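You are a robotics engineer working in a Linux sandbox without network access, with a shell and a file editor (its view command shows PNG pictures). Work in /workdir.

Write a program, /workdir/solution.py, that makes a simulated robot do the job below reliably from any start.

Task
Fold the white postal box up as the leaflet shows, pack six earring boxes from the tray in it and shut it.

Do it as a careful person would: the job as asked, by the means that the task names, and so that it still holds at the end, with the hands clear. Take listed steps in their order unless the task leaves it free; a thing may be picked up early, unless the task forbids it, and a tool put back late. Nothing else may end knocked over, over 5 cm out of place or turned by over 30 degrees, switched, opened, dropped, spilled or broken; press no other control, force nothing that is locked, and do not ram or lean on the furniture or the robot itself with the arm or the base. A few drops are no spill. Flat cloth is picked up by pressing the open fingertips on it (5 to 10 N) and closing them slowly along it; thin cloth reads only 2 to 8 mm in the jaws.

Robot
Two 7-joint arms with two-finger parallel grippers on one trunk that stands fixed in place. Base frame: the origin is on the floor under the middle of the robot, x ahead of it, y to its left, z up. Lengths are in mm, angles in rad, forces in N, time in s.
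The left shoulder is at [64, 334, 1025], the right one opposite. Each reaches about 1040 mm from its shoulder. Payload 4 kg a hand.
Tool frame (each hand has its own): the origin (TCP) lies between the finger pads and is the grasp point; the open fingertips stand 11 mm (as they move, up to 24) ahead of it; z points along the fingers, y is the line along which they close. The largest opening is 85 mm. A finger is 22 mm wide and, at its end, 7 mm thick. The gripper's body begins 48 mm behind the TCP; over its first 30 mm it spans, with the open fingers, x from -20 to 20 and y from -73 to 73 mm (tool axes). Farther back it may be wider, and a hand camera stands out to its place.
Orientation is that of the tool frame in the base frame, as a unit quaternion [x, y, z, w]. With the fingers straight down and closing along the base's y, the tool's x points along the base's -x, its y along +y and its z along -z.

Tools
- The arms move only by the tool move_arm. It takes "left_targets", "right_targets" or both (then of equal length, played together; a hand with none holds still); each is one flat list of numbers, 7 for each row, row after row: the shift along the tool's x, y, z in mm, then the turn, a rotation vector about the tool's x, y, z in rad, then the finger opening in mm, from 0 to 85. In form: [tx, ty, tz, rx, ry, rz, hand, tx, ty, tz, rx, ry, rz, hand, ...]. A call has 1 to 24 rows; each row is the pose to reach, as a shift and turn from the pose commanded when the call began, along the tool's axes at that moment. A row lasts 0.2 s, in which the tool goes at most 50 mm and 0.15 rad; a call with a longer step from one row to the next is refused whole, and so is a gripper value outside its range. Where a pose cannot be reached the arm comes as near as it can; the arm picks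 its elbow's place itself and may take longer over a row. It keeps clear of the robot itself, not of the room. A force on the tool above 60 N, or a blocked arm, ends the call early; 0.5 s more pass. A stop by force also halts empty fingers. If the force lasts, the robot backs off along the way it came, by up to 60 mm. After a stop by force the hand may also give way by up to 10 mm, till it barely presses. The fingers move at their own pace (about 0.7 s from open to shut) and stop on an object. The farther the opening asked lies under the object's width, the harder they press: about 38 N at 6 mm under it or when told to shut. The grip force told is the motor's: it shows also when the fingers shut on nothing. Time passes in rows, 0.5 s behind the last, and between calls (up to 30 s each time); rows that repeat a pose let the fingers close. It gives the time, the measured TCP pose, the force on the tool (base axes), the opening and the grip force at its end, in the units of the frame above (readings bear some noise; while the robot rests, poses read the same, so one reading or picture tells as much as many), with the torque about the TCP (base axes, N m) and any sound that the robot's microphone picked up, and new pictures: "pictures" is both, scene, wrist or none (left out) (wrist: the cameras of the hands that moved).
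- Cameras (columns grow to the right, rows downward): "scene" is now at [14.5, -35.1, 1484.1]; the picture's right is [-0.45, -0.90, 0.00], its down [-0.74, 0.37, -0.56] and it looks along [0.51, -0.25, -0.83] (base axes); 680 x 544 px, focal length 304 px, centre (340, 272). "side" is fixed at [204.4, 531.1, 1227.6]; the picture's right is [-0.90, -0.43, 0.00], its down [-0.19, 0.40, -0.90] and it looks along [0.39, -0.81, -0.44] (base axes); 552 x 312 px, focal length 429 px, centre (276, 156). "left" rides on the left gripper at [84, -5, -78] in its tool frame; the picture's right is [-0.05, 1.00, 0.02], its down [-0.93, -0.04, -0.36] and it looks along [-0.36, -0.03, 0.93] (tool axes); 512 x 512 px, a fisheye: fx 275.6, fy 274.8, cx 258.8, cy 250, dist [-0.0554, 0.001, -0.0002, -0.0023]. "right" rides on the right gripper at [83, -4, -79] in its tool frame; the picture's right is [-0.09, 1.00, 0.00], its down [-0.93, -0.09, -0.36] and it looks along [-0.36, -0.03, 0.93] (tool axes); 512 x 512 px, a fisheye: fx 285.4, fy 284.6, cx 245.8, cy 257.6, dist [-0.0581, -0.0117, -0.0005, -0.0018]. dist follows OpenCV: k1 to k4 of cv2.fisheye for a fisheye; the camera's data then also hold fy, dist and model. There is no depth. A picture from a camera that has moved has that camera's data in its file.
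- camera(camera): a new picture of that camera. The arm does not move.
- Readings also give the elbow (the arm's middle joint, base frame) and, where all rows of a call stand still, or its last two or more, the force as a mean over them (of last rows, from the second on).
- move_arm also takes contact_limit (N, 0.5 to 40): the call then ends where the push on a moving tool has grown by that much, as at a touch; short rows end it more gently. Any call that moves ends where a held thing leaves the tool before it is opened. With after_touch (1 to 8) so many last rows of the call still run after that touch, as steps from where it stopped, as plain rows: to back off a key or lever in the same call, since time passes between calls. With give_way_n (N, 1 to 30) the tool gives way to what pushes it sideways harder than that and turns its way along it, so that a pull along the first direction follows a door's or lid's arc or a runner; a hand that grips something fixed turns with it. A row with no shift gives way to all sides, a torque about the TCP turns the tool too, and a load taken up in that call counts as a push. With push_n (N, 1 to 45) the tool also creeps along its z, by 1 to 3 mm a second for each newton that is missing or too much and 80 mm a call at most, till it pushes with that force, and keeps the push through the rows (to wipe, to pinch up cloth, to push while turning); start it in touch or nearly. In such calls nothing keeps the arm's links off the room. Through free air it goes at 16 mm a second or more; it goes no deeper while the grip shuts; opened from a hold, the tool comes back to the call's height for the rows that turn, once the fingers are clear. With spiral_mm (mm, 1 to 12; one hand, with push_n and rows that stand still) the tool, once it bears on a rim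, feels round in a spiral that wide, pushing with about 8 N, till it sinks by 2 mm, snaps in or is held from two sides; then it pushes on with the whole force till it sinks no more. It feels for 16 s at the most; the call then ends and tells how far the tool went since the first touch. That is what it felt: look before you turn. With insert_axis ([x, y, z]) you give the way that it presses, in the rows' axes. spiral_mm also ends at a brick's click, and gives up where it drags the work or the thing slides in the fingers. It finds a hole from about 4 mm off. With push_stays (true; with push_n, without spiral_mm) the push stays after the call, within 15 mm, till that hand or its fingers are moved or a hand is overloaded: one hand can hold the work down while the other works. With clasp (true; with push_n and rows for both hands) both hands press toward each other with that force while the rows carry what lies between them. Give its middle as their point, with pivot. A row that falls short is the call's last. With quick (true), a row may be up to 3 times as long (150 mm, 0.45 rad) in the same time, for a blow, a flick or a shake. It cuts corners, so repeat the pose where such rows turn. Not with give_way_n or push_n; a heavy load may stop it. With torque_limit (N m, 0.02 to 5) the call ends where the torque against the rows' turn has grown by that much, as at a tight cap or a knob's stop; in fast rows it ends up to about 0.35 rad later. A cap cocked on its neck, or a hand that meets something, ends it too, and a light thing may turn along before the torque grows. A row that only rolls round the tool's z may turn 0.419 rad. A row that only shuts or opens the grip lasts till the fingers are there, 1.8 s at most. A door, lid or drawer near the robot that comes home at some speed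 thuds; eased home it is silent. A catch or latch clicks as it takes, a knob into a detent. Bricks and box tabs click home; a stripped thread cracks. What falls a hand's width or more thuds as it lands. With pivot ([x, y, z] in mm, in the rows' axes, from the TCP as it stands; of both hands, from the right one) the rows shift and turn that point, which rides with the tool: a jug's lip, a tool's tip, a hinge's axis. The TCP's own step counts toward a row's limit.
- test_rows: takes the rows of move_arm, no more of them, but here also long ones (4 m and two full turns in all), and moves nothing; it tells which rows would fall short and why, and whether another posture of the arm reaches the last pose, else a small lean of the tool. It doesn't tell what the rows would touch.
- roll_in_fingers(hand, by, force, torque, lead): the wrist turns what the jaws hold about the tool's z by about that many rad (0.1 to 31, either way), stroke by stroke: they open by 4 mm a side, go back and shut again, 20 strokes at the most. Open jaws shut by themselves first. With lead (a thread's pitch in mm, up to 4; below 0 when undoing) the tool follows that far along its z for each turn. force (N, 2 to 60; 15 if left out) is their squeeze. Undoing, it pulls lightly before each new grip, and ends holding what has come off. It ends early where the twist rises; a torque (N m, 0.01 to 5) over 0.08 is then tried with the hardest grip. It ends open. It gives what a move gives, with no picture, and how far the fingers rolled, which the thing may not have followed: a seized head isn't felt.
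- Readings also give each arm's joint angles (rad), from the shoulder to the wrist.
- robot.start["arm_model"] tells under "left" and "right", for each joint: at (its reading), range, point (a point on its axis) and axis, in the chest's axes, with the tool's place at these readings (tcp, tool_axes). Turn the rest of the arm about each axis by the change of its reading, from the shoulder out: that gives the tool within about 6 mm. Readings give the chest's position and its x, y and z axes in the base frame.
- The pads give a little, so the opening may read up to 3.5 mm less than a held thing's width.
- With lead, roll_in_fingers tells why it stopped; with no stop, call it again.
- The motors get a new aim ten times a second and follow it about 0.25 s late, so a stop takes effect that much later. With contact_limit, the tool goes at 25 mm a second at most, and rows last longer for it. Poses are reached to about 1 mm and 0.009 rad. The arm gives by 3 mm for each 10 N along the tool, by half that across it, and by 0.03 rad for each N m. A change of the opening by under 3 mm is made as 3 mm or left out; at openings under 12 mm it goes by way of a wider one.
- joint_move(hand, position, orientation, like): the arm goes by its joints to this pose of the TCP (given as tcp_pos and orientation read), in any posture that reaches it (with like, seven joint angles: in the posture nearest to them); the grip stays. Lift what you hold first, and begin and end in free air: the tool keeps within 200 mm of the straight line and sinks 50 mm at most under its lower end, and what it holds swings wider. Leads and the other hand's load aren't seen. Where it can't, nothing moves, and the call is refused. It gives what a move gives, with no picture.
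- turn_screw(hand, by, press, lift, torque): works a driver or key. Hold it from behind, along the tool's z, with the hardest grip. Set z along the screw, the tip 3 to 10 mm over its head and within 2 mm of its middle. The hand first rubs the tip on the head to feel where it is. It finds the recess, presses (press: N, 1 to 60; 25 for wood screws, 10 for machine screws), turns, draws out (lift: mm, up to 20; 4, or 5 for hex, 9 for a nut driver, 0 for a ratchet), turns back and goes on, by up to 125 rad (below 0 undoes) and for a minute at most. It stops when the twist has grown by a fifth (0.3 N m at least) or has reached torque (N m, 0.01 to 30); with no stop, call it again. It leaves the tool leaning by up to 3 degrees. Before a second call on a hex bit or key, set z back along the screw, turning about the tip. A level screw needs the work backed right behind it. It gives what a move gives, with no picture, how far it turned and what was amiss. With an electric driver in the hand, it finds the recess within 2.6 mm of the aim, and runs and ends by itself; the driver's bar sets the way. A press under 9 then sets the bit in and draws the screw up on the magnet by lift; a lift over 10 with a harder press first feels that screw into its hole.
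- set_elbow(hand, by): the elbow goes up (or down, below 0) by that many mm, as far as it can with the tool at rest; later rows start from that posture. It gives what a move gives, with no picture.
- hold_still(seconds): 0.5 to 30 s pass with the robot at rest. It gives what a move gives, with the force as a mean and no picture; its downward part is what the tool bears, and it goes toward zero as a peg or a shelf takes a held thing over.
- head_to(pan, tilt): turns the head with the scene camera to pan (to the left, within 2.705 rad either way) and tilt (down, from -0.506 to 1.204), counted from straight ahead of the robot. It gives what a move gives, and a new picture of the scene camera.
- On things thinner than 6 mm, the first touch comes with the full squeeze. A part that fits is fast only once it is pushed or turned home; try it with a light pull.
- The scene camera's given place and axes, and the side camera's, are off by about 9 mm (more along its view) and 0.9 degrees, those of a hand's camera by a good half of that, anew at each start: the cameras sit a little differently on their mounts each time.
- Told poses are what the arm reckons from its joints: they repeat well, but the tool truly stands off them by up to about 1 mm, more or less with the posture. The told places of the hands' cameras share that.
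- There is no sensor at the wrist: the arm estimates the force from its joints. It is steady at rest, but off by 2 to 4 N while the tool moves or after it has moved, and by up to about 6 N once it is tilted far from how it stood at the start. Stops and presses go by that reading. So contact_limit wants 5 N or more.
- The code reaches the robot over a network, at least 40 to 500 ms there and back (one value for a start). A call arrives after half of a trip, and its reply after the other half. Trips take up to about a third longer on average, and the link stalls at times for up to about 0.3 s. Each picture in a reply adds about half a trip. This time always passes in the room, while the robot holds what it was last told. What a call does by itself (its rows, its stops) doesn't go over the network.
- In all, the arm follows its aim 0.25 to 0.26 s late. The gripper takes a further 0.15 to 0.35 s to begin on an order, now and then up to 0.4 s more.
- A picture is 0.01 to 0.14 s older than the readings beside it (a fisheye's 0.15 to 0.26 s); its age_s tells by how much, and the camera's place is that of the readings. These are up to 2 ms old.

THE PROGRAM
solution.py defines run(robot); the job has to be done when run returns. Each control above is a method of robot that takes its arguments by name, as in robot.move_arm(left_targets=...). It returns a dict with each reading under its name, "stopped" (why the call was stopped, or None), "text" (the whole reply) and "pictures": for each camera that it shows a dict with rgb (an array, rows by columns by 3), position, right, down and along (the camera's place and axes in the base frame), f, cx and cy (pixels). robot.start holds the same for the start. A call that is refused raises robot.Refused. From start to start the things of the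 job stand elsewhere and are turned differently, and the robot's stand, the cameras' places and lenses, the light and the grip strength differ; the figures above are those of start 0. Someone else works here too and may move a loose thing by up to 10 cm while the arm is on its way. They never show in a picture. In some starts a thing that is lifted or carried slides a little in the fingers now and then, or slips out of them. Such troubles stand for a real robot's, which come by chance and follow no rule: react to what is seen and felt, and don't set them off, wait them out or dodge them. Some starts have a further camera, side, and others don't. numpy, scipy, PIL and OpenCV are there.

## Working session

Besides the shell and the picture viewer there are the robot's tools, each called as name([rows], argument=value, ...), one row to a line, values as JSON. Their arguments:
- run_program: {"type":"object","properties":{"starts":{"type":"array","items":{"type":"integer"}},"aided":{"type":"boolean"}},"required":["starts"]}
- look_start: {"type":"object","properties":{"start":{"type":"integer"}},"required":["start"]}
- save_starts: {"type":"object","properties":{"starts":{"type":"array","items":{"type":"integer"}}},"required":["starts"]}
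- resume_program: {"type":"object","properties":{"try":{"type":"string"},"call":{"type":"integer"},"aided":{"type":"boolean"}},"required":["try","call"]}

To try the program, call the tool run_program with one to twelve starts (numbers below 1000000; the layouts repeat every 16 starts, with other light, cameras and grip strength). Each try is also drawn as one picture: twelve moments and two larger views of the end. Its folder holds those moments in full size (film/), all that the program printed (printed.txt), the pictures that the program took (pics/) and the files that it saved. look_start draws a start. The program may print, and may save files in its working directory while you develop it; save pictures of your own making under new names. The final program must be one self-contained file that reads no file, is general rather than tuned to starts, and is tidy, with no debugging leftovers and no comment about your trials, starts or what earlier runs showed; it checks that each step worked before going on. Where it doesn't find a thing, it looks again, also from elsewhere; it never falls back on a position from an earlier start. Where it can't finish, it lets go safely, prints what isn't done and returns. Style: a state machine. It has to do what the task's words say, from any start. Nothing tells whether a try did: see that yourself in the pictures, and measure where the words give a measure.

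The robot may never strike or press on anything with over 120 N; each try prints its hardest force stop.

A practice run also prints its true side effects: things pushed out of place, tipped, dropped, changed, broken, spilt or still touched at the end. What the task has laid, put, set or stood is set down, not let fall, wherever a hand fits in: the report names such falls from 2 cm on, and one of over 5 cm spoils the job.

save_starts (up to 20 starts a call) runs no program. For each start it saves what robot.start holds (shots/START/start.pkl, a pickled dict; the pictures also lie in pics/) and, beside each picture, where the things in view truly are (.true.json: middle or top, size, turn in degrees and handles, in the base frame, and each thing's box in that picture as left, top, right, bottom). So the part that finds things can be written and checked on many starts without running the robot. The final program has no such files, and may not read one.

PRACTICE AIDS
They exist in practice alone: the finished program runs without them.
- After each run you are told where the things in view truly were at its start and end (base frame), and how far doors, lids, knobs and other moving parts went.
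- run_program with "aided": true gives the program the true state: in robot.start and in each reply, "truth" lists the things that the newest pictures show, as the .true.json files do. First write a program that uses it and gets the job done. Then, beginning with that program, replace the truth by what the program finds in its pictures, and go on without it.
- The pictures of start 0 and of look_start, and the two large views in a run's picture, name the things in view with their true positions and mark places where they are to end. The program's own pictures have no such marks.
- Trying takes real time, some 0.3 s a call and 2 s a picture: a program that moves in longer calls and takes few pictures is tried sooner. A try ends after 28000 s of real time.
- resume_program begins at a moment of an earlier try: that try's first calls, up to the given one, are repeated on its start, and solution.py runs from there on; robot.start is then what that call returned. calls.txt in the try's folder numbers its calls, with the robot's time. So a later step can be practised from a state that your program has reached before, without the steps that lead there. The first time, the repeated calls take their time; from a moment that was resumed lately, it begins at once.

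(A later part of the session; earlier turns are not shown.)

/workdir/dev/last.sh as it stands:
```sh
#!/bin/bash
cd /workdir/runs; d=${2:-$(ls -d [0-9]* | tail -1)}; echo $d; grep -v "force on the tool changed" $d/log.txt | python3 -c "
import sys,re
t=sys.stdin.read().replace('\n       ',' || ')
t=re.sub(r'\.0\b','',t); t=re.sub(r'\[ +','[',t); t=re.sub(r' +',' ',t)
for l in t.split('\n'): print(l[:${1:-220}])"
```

```bash
cd /workdir/dev && cat p0_head.py p1_model.py p2_vision.py devlib.py t1.py mont.py
```

```text
"""Fold a postal box from its flat blank, pack six earring boxes in it and shut it."""
import math

import cv2
import numpy as np
from scipy.spatial.transform import Rotation

HANDS = ('left', 'right')
X, Y, Z = np.eye(3)


def unit(v):
    v = np.asarray(v, float)
    return v / np.linalg.norm(v)


def turn(axis, degrees):
    return Rotation.from_rotvec(np.radians(degrees) * np.asarray(axis, float)).as_matrix()


def heading(degrees):
    return np.array([math.cos(math.radians(degrees)), math.sin(math.radians(degrees))])


def wrap(degrees, half=180.):
    return (degrees + half) % (2 * half) - half


# ---------------------------------------------------------------- the box
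# Box axes: u from the floor's middle toward the lid, v to the left, w up from the table.

CARD = 3.0


def mirrored(half):
    return half + [(u, -v) for u, v in reversed(half)]


def blank_panels():
    """name: (parent, point on the crease, crease axis, outline on the flat blank)."""
    panels = {
        'floor': (None, None, None, mirrored([(-69, 91.5), (69, 91.5)])),
        'front': ('floor', (-69, 0), Y, mirrored([(-106, 92.7), (-69, 92.7)])),
        'top': ('front', (-106, 0), Y, mirrored([(-112, 88.5), (-106, 88.5)])),
        'inner': ('top', (-112, 0), Y, mirrored([(-146.5, 33.5), (-149.5, 35), (-149.5, 65.5), (-146.5, 67),
                                                 (-146.5, 86), (-112, 88.5)])),
        'back': ('floor', (69, 0), -Y, mirrored([(69, 92.7), (106, 92.7)])),
        'lid': ('back', (106, 0), -Y, mirrored([(106, 88), (235, 88)])),
        'tuck': ('lid', (235, 0), -Y, mirrored([(235, 82), (264, 71.3)])),
    }
    for hand, s in zip(HANDS, (1, -1)):
        def sided(points):
            return [(u, s * v) for u, v in points[::s]]
        panels[hand + ' side'] = ('floor', (0, s * 91.5), s * X,
                                  sided([(-66, 91.5), (-66, 128.5), (66, 128.5), (66, 91.5)]))
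        panels[hand + ' front ear'] = (hand + ' side', (-66, 0), Y,
                                       sided([(-112, 94), (-112, 117), (-92, 127), (-66, 127), (-66, 94)]))
        panels[hand + ' back ear'] = (hand + ' side', (66, 0), -Y,
                                      sided([(66, 94), (66, 127), (90, 127), (110, 117), (110, 94)]))
        panels[hand + ' wing'] = ('lid', (0, s * 88), s * X,
                                  sided([(113, 88), (114, 95), (122, 105), (144, 117), (217, 117), (228, 88)]))
    return {k: (p, c, a, np.array(o, float)) for k, (p, c, a, o) in panels.items()}


PANELS = blank_panels()
SLOTS = [np.array([(-65.3, s * 32), (-65.3, s * 68.5), (-61.2, s * 68.5), (-61.2, s * 32)][::-s], float) for s in (1, -1)]


def within(outline, points):
    """Which of the 2-D points lie inside the outline."""
    a, b = outline, np.roll(outline, -1, 0)
    x, y = points[..., 0, None], points[..., 1, None]
    cross = (a[:, 1] > y) != (b[:, 1] > y)
    at = a[:, 0] + (y - a[:, 1]) * (b[:, 0] - a[:, 0]) / np.where(a[:, 1] == b[:, 1], 1, b[:, 1] - a[:, 1])
    return (cross & (x < at)).sum(-1) % 2 == 1


def outline_samples(spacing=4.):
    """Points along each panel's cut edges and creases: name -> (points, outward normals, is a cut edge)."""
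    samples = {}
    for name, (_, _, _, outline) in PANELS.items():
        points, normals = [], []
        for ring in [outline] + (SLOTS if name == 'floor' else []):
            for a, b in zip(ring, np.roll(ring, -1, 0)):
                length = np.linalg.norm(b - a)
                if length > 6:
                    along = (b - a) / length
                    for t in np.linspace(3, length - 3, max(1, round((length - 6) / spacing) + 1)):
                        points.append(a + t * along)
                        normals.append([-along[1], along[0]])
        points, normals = np.array(points), np.array(normals)
        joined = np.zeros(len(points), bool)
        for other, (_, _, _, ring) in PANELS.items():
            if other != name:
                joined |= within(ring, points + 0.5 * normals)
        samples[name] = points, normals, ~joined
    return samples


SAMPLES = outline_samples()


class Box:
    """Where the box is (x, y, z of the table, yaw of u, tip over the back crease) and how far each crease is folded."""

    def __init__(self, **values):
        self.values = dict.fromkeys(['x', 'y', 'z', 'yaw', 'tip'] + list(PANELS)[1:], 0.)
        self.values.update(values)

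    def __getitem__(self, name):
        return self.values[name]

    def changed(self, changes):
        return Box(**{**self.values, **changes})

    def at(self, u, v, w=0.):
        return np.array([self['x'], self['y'], self['z']]) + turn(Z, self['yaw']) @ [u, v, w]

    def local(self, point):
        return turn(Z, -self['yaw']) @ (np.asarray(point) - self.at(0, 0))

    def frames(self):
        """name -> (R, t), which take a point of the flat blank's middle plane to the base frame."""
        frames = {}
        for name, (parent, crease, axis, _) in PANELS.items():
            if parent is None:
                (R, t), crease, axis, angle = (turn(Z, self['yaw']), self.at(0, 0, CARD / 2)), (69, 0), Y, self['tip']
            else:
                (R, t), angle = frames[parent], self[name]
            fold, pivot = turn(axis, angle), np.array([*crease, 0.])
            frames[name] = R @ fold, t + R @ (pivot - fold @ pivot)
        return frames

    def point(self, name, u, v, off=0.):
        R, t = self.frames()[name]
        return R @ [u, v, off] + t

    def hits(self, eye, points, skip=None):
        """For each point, the share of the way from the eye to it at which the ray first meets card."""
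        first = np.full(len(points), np.inf)
        for name, (R, t) in self.frames().items():
            if name == skip:
                continue
            e, p = (eye - t) @ R, (points - t) @ R
            for face in (-CARD / 2, CARD / 2):
                share = (face - e[2]) / np.where(p[:, 2] == e[2], 1e-9, p[:, 2] - e[2])
                met = (share > 0) & within(PANELS[name][3], e[:2] + share[:, None] * (p[:, :2] - e[:2]))
                first = np.where(met, np.minimum(first, share), first)
        return first


# ---------------------------------------------------------------- seeing

class View:
    """One picture with its camera. mount is the camera's own error: a shift (mm) and a turn (degrees)."""

    def __init__(self, picture, name, mount=None, hands=()):
        self.name, self.data, self.hands = name, picture, hands
        self.rgb = np.asarray(picture['rgb'], np.float32)
        self.told = np.array(picture['position'], float)
        self.axes = Rotation.from_matrix(np.array([picture['right'], picture['down'], picture['along']]).T).as_matrix()
        self.remount(np.zeros(6) if mount is None else mount)
        smooth = cv2.GaussianBlur(self.rgb, (0, 0), 0.7)
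        self.light = smooth.min(2)

    def remount(self, mount):
        self.mount = np.array(mount, float)
        self.eye = self.told + self.axes @ self.mount[:3]
        self.R = self.axes @ turn(self.mount[3:], 1.)

    def project(self, points):
        d, c = (np.asarray(points, float) - self.eye) @ self.R, self.data
        r = np.hypot(d[..., 0], d[..., 1]) + 1e-9
        angle = np.arctan2(r, d[..., 2])
        if 'dist' in c:
            bent = angle * np.polyval(list(c['dist'])[::-1] + [1.], angle ** 2)
        else:
            bent = np.tan(np.minimum(angle, 1.3))
        bent = np.where(angle > 1.25, 9., bent) / r
        return np.stack([c['cx'] + c['f'] * bent * d[..., 0], c['cy'] + c.get('fy', c['f']) * bent * d[..., 1]], -1)

    def covers(self, pixels, margin=6):
        h, w = self.light.shape
        inside = (pixels > margin).all(-1) & (pixels < (w - margin, h - margin)).all(-1)
        if 'dist' in self.data:
            inside &= np.linalg.norm(pixels - (self.data['cx'], self.data['cy']), axis=-1) < 1.0 * self.data['f'] - margin
        return inside

    def unhidden(self, points):
        """Which points no hand or arm hides."""
        clear = np.ones(points.shape[:-1], bool)
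        way = points - self.eye
        for middle, R, half in self.hands:
            e, d = (self.eye - middle) @ R, way @ R
            d = np.where(np.abs(d) < 1e-9, 1e-9, d)
            a, b = (-half - e) / d, (half - e) / d
            enter, leave = np.minimum(a, b).max(-1), np.maximum(a, b).min(-1)
            clear &= ~((enter < leave) & (enter > 0) & (enter < 1))
        return clear

    def sample(self, image, pixels):
        pixels = pixels.astype(np.float32)
        return cv2.remap(image, pixels[..., 0], pixels[..., 1], cv2.INTER_LINEAR, borderMode=cv2.BORDER_REPLICATE)


def hand_solids(tcp, R, gap, elbow=None):
    """Boxes (middle, axes, half sizes) that enclose a hand and, given its elbow, its arm."""
    tip = finger_reach(gap)
    parts = [((0, 0, -110), (42, 48, 62)), ((0, 0, -70), (22, 76, 30))]
    for s in (1, -1):
        parts += [((0, s * (gap / 2 + 7), tip - 20), (13, 9, 22)),
                  ((0, s * (gap / 2 + 16), tip - 52), (22, 28, 20))]
    if elbow is not None:
        parts += [((65, 0, -105), (50, 52, 38)), ((0, 0, -260), (55, 55, 110))]
    solids = [(tcp + R @ middle, R, np.array(half, float)) for middle, half in parts]
    if elbow is not None:
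        wrist = tcp - 310 * R[:, 2]
        along = unit(np.array(elbow) - wrist)
        across = unit(np.cross(along, [0.1, 0.2, 1.]))
        solids.append(((wrist + elbow) / 2, np.array([across, np.cross(along, across), along]).T, np.array([60, 60, 220.])))
    return solids


def finger_reach(gap):
    """How far the finger ends stand ahead of the TCP."""
    return math.sqrt(57.5 ** 2 - (gap / 2 - 5.5) ** 2) - 33.


def visible_edges(box, view, panels):
    """Outline points that the view should show with the table or a dark cut edge beyond them."""
    found = []
    frames = box.frames()
    for name in panels:
        R, t = frames[name]
        points, normals, cut = SAMPLES[name]
        facing = (view.eye - t) @ R[:, 2]
        flat = np.c_[points, np.full(len(points), math.copysign(CARD / 2, facing))]
        P, N = flat @ R.T + t, np.c_[normals, np.zeros(len(points))] @ R.T
        sight = view.eye - P
        distance = np.linalg.norm(sight, axis=1)
        good = view.covers(view.project(P)) & (abs(facing) / distance > 0.25)
        for probe in (P - 3 * N, P + 3 * N):
            good &= view.unhidden(probe)
        good &= box.hits(view.eye, P - 2.5 * N, skip=name) > 0.99
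        beyond = box.hits(view.eye, P + 2.5 * N, skip=name)
        edge_shows = cut & ((sight * N).sum(1) / distance > 0.45) & (beyond > 0.99)
        good &= np.isinf(beyond) | edge_shows
        pixels = view.project(P)
        along = view.project(P + np.cross(R[:, 2], N)) - pixels
        across = along[:, ::-1] * (1, -1) / (np.linalg.norm(along, axis=1, keepdims=True) + 1e-9)
        across *= np.sign(((view.project(P + N) - pixels) * across).sum(1, keepdims=True))
        if good.any():
            found.append((name, flat[good], pixels[good], across[good]))
    return found


def find_edges(view, pixels, across, span):
    """Where, within span pixels across the expected edge, white card ends; and whether it does."""
    steps = np.arange(-span - 3, span + 3.01, 0.5)
    light = view.sample(view.light, pixels[:, None] + steps[None, :, None] * across[:, None])
    fall = (light[:, :-4] - light[:, 4:])[:, 3:-3]
    steps = steps[5:-5]
    best = np.argmax(fall[:, 1:-1] * (1 - 0.4 * (steps[1:-1] / span) ** 2), 1) + 1
    rows = np.arange(len(best))
    a, b, c = fall[rows, best - 1], fall[rows, best], fall[rows, best + 1]
    shift = steps[best] + 0.25 * (a - c) / np.minimum(a - 2 * b + c, -1e-6)
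    real = (b >= a) & (b >= c) & (b > 8) & (b > 0.1 * light[rows, best + 2])
    return pixels + np.where(real, shift, 0)[:, None] * across, real


def fit_box(box, views, free, panels=None, spans=(8, 4, 2.5), remount=False):
    """Move the free values (name: how far they may be off) till the outline lies on the pictures' edges.

    Gives the box and the share of its expected outline that was found. With remount the cameras' mounts move too.
    """
    names = list(free)
    cameras = sorted({view.name for view in views}) if remount else []
    loose = np.array([free[n] for n in names] + [5, 5, 5, 0.6, 0.6, 0.6] * len(cameras), float)
    prior = np.array([box[n] for n in names] + [0.] * 6 * len(cameras))
    x = np.r_[prior[:len(names)], [v for c in cameras for v in next(w for w in views if w.name == c).mount]]

    def apply(x):
        for view in views if remount else ():
            at = len(names) + 6 * cameras.index(view.name)
            view.remount(x[at:at + 6])
        return box.changed(dict(zip(names, x)))

    def misses(x):
        frames = apply(x).frames()
        return np.concatenate([((view.project(flat @ frames[name][0].T + frames[name][1]) - seen) * across).sum(1)
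                               for view, name, flat, seen, across in matches])

    for span in spans:
        matches, expected, now = [], 0, apply(x)
        for view in views:
            for name, flat, pixels, across in visible_edges(now, view, panels or PANELS):
                seen, real = find_edges(view, pixels, across, span)
                matches.append((view, name, flat[real], seen[real], across[real]))
                expected += len(real)
        if sum(len(m[2]) for m in matches) < 8:
            return box, 0.
        for step in range(4):
            miss = misses(x)
            if step % 2 == 0:
                slope = np.array([(misses(x + 0.01 * e) - miss) / 0.01 for e in np.eye(len(x))]).T
            weight = 1 / (1 + (miss / (span / 4)) ** 2) ** 2
            x = x - np.linalg.solve(slope.T @ (weight[:, None] * slope) + np.diag(4 / loose ** 2),
                                    slope.T @ (weight * miss) + 4 * (x - prior) / loose ** 2)
    miss = misses(x)
    fit_box.debug = matches, miss
    return apply(x), float((np.abs(miss) < 1.5).sum() / expected)


import pickle, json, time
for f in ('p0_head','p1_model','p2_vision'): exec(open(f'/workdir/dev/{f}.py').read())
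np.set_printoptions(suppress=True, precision=2, linewidth=200)
def view_of(reply, name, mount=None):
    solids=[]
    for h in HANDS:
        solids+=hand_solids(np.array(reply[h+'_tcp_pos']),Rotation.from_quat(reply[h+'_orientation']).as_matrix(),reply[h+'_finger_gap'],None if h==name else reply[h+'_elbow'])
    return View(reply['pictures'][name],name,mount,solids)
def draw(box, view, s=2, panels=None):
    im=cv2.resize(view.rgb.astype(np.uint8),None,fx=s,fy=s,interpolation=cv2.INTER_CUBIC)
    for name,flat,px,ac in visible_edges(box,view,panels or PANELS):
        seen,real=find_edges(view,px,ac,2.5)
        ok=real&(np.linalg.norm(seen-px,axis=1)<1.5)
        for p,r in zip(px,ok): cv2.circle(im,tuple(int(round((v+0.5)*s-0.5)) for v in p),1,(0,255,0) if r else (255,0,0),-1)
    return im[::-1,::-1] if 'dist' in view.data else im
def save(ims,path='/tmp/m.png',cols=3):
    h=max(i.shape[0] for i in ims);w=max(i.shape[1] for i in ims);cols=min(cols,len(ims))
    W=np.zeros((h*((len(ims)+cols-1)//cols),w*cols,3),np.uint8)
    for k,i in enumerate(ims): W[(k//cols)*h:(k//cols)*h+i.shape[0],(k%cols)*w:(k%cols)*w+i.shape[1]]=i
    cv2.imwrite(path,W[:,:,::-1])
exec(open('devlib.py').read())
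res={}
for i in (0,3,4,7):
    d=pickle.load(open(f'../runs/010_start{i}/survey.pkl','rb'))
    T=[t for t in d['start']['truth'] if t['name']=='white postal box'][0]
    views=[view_of(r,tag) for tag,r in d['views'] if tag in HANDS]
    box=Box(x=T['centre'][0],y=T['centre'][1],z=T['foot_top_z'][0],yaw=T['yaw']+90)
    t0=time.time()
    b,q=fit_box(box,views,dict(x=20,y=20,z=20,yaw=5),spans=(14,8,4,2.5,2.5),remount=True)
    m,miss=fit_box.debug
    print(i,T['centre'],T['yaw']+90,T['foot_top_z'],[round(b[k],2) for k in ('x','y','z','yaw')],round(q,2),np.median(abs(miss)).round(2),views[0].mount,views[-1].mount,round(time.time()-t0,1))
    k=0
    for view,name,flat,seen,across in m:
        R,t=b.frames()[name]; P=flat@R.T+t
        mm=miss[k:k+len(flat)];k+=len(flat)
        pts,nr,_=SAMPLES[name]
        for f,p,a,e in zip(flat,P,across,mm):
            j=np.argmin(np.linalg.norm(pts-f[:2],axis=1))
            sc=(view.project(p+R@[*nr[j],0])-view.project(p))@a
            res.setdefault((name.replace('left ','').replace('right ',''),round(nr[j][0],2),round(nr[j][1]*np.sign(f[1]),2), round(f[:2]@nr[j],1)),[]).append(-e/sc)
    if i==0: save([draw(b,v,1.3) for v in views[:6]])
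for k,v in sorted(res.items()): print(k,len(v),np.median(v).round(2),np.std(v).round(2))
import sys, glob
from PIL import Image, ImageDraw
def mont(files, out='/tmp/m.png', cols=3, scale=1.0, rot=False, crop=None):
    ims=[]
    for f in files:
        im=Image.open(f).convert('RGB')
        if crop: im=im.crop(crop)
        if rot: im=im.rotate(180)
        if scale!=1: im=im.resize((int(im.width*scale),int(im.height*scale)),Image.LANCZOS)
        ImageDraw.Draw(im).text((4,4),f.split('/')[-1],fill=(255,255,0))
        ims.append(im)
    w=max(i.width for i in ims);h=max(i.height for i in ims)
    cols=min(cols,len(ims))
    W=Image.new('RGB',(w*cols,h*((len(ims)+cols-1)//cols)))
    for k,im in enumerate(ims): W.paste(im,((k%cols)*w,(k//cols)*h))
    W.save(out)
if __name__=='__main__':
    import argparse
    a=argparse.ArgumentParser();a.add_argument('f',nargs='+');a.add_argument('-c',type=int,default=3);a.add_argument('-s',type=float,default=1);a.add_argument('-r',action='store_true');a.add_argument('-o',default='/tmp/m.png');a.add_argument('-k',type=int,nargs=4)
    a=a.parse_args();mont(a.f,a.o,a.c,a.s,a.r,a.k)
```

```bash
cd /workdir/dev && ./last.sh 260 034_start1; ls /workdir/runs/034_start1 /workdir/runs/034_start1/pics; tail -30 /workdir/runs/034_start1/calls.txt | cut -c1-150
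```

```text
034_start1
[5] side grab t=659.9 | r [331.5 -122.5 765.8] e=[0.4 -0.1 -0.3] f=[3.7 1.7 1.7] g=2.9 || [423, -101, 740] 89 1 bw=40.6 iw=88.3 lbe=96.3 llw=103.1 ls=91.3 lf=101.2 rs=91.8 wt=90.6 
[9] pre t=664.6 | l [426.9 109.4 808.8] e=[0.2 0.1 -0.5] f=[0.9 -0.6 -1.3] g=50 || [423, -101, 740] 89 1 iw=88.3 lbe=96.3 llw=103.1 ls=91.3 l=2.9 lf=101.2 rlw=102.2 wt=90.6 
[10] close t=668.4 | l [425.6 32.8 873.2] e=[0.2 0.1 0.1] f=[1.5 0.2 -2. ] g=50 || [423, -101, 740] 89 1 iw=88.3 lbe=96.3 llw=103.1 ls=91.3 l=6.4 lf=101.2 rlw=102.2 wt=90.6 
[11] close t=671.4 | l [424.3 -40.1 880.4] e=[0.2 0.2 -0. ] f=[1.3 1.4 -0.8] g=50 || [424, -101, 740] 89 1 iw=88.3 lbe=96.3 llw=103.1 ls=91.3 l=10 lf=101.2 rlw=102.2 wt=90.6 
[12] close t=673.5 | l [424. -71.2 859.3] e=[0.5 0.1 0.1] f=[2.6 1.2 0.7] g=50 || [424, -101, 739] 89 0 iw=88.3 lbe=96.3 llw=103.1 ls=90.5 l=29.1 lf=101.2 rlw=102.2 wt=90.6 
[13] close t=675.4 | l [423.7 -89.5 838.5] e=[0.5 0.4 -0.4] f=[1.4 -0.4 0. ] g=50 || [424, -101, 739] 89 0 iw=88.3 lbe=96.3 llw=103.1 ls=90.3 l=45.1 lf=101.2 rlw=102.2 wt=90.6 
[15] backstop t=680.9 | r [421.4 -181.6 749. ] e=[-0.2 -0.2 -1.1] f=[2. 0.8 1.4] g=50.4 || [423, -102, 739] 89 0 bw=90.9 iw=88.3 llw=103 l=44.7 lf=101.2 rlw=102.2 rs=91.8 wt=90.6 
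[16] close t=683.2 | l [423.8 -98.5 810.9] e=[0.8 -0.1 0. ] f=[0.4 0.2 1.1] g=50.4 || [423, -102, 739] 89 0 bw=90.9 iw=88.3 lbe=96.3 llw=103 l=62.6 lf=101.2 rlw=102.2 wt=90.6 
[17] close t=684.9 | l [423.9 -101.3 797.8] e=[0.9 -0.2 0.5] f=[1.2 -0.1 2.1] g=50 || [424, -102, 739] 89 0 bw=90.9 iw=88.3 lbe=96.3 llw=103 l=72.9 lf=101.2 rlw=102.2 wt=90.6 
[18] close t=686.4 | l [423.3 -102.9 789.4] e=[0.4 0.1 -0.3] f=[1.5 -1. 0.6] g=50 || [424, -102, 739] 89 0 bw=90.9 iw=88.3 lbe=96.3 llw=103 l=81 lf=101.1 rlw=102.2 wt=90.6 
[19] close t=687.9 | l [423.7 -103.9 783.6] e=[0.8 0.2 0.1] f=[1.2 2.1 2.2] g=50.4 || [424, -102, 739] 89 0 bw=90.9 iw=88.3 lbe=96.3 llw=103 l=86.6 lf=101.1 rlw=102.2 wt=90.6 
[20] close t=689.3 | l [423. -112.9 782.4] e=[0.2 0.4 -0.3] f=[1.4 1.5 0.5] g=50.4 || [424, -102, 739] 89 0 bw=90.9 iw=88.3 llw=103 ls=90.1 l=87.9 lf=101.1 rlw=102.2 wt=90.6 
[21] close t=690.6 | l [423.5 -114.5 777.9] e=[0.7 -0.1 -0.1] f=[2.1 -0.3 0.2] g=50.4 || [424, -102, 739] 89 0 bw=90.9 iw=88.3 llw=103 ls=90.1 l=91.9 lf=101.1 rlw=102.2 wt=90.6 
[22] close t=691.9 | l [423.7 -114.2 776.9] e=[0.9 0.4 3.6] f=[0.8 1.3 6.4] g=50.4 || [424, -102, 739] 89 0 bw=90.9 iw=88.3 llw=103 l=92.3 lf=101.2 rlw=102.2 rs=91.8 wt=90.6 
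[23] close t=693.1 | l [423.9 -114.3 776.6] e=[1.1 0.3 7.3] f=[0. 3. 12.1] g=51.1 || [424, -102, 739] 89 0 bw=91 iw=88.3 llw=103 l=92.3 lf=101.3 rlw=102.2 rs=91.8 wt=90.6 
[24] close t=694.4 | l [424.1 -114.6 776.4] e=[1.3 -0. 11.1] f=[-0.7 4.1 18.4] g=52 || [424, -102, 739] 89 0 bw=91.2 iw=88.3 llw=103 l=92.1 lf=101.9 rlw=102.2 rs=91.8 wt=90.6 
 note: ['stopped in row 7 (left hand): the held thing left the tool; the commanded pose is now the measured one']
[26] off t=698.2 | l [422.1 -114.2 813.6] e=[-0.6 0.4 0.3] f=[1.9 -0.4 -2.3] g=50 || [424, -102, 739] 89 0 bw=81.8 iw=88.3 llw=103 ls=90.1 l=75.6 lf=101.1 rlw=102.2 wt=90.6 
[26] off t=709.3 | l [422.3 -114.1 813.5] e=[-0.4 0.5 0.2] f=[2.1 -0.6 -2.1] g=50 || [424, -102, 739] 89 0 bw=81.8 iw=88.3 llw=103 ls=90.1 l=75.6 lf=101.1 rlw=102.2 wt=90.6 

/workdir/runs/034_start1:
calls.txt
film
film.png
log.txt
pics
printed.txt
solution.py

/workdir/runs/034_start1/pics:
349_scene.json
349_scene.png
359_side.json
359_side.png
361_side.json
361_side.png
363_side.json
363_side.png
365_side.json
365_side.png
367_side.json
367_side.png
370_side.json
370_side.png
372_side.json
372_side.png
375_side.json
375_side.png
377_side.json
377_side.png
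379_side.json
379_side.png
381_side.json
381_side.png
383_side.json
383_side.png
385_side.json
385_side.png
387_side.json
387_side.png
389_side.json
389_side.png
392_side.json
392_side.png
394_side.json
394_side.png
307 673.5 s move_arm
308 673.8 s camera
309 675.4 s move_arm
310 675.7 s camera
311 678.1 s move_arm
312 680.9 s move_arm
313 681.1 s camera
314 683.2 s move_arm
315 683.4 s camera
316 684.9 s move_arm
317 685.1 s camera
318 686.4 s move_arm
319 686.6 s camera
320 687.9 s move_arm
321 688.1 s camera
322 689.3 s move_arm
323 689.5 s camera
324 690.6 s move_arm
325 690.8 s camera
326 691.9 s move_arm
327 692.1 s camera
328 693.1 s move_arm
329 693.4 s camera
330 694.4 s move_arm
331 694.7 s camera
332 696.6 s move_arm
333 698.2 s move_arm
334 698.5 s camera
335 709.3 s hold_still
336 709.5 s camera
```

```bash
cd /workdir && ls /tmp/*.png | head -50; ls runs; ls runs/034_start1/film
```

```text
/tmp/leaf.png
/tmp/m.png
/tmp/m2.png
002_start1
003_start1
004_start1
005_start1
006_start1
007_start1
008_start1
009_start1
010_start0
010_start3
010_start4
010_start7
011_start1
012_start1
013_start1
014_start1
015_start1
016_start1
017_start1
018_start1
019_start1
020_start1
021_start1
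022_start1
023_start1
024_start1
025_start1
026_start1
027_start1
028_start1
029_start1
030_start1
031_start1
032_start1
033_start1
034_start1
00_639s.png
01_639s.png
02_650s.png
03_650s.png
04_650s.png
05_650s.png
06_685s.png
07_685s.png
08_685s.png
09_685s.png
10_710s.png
11_710s.png
```

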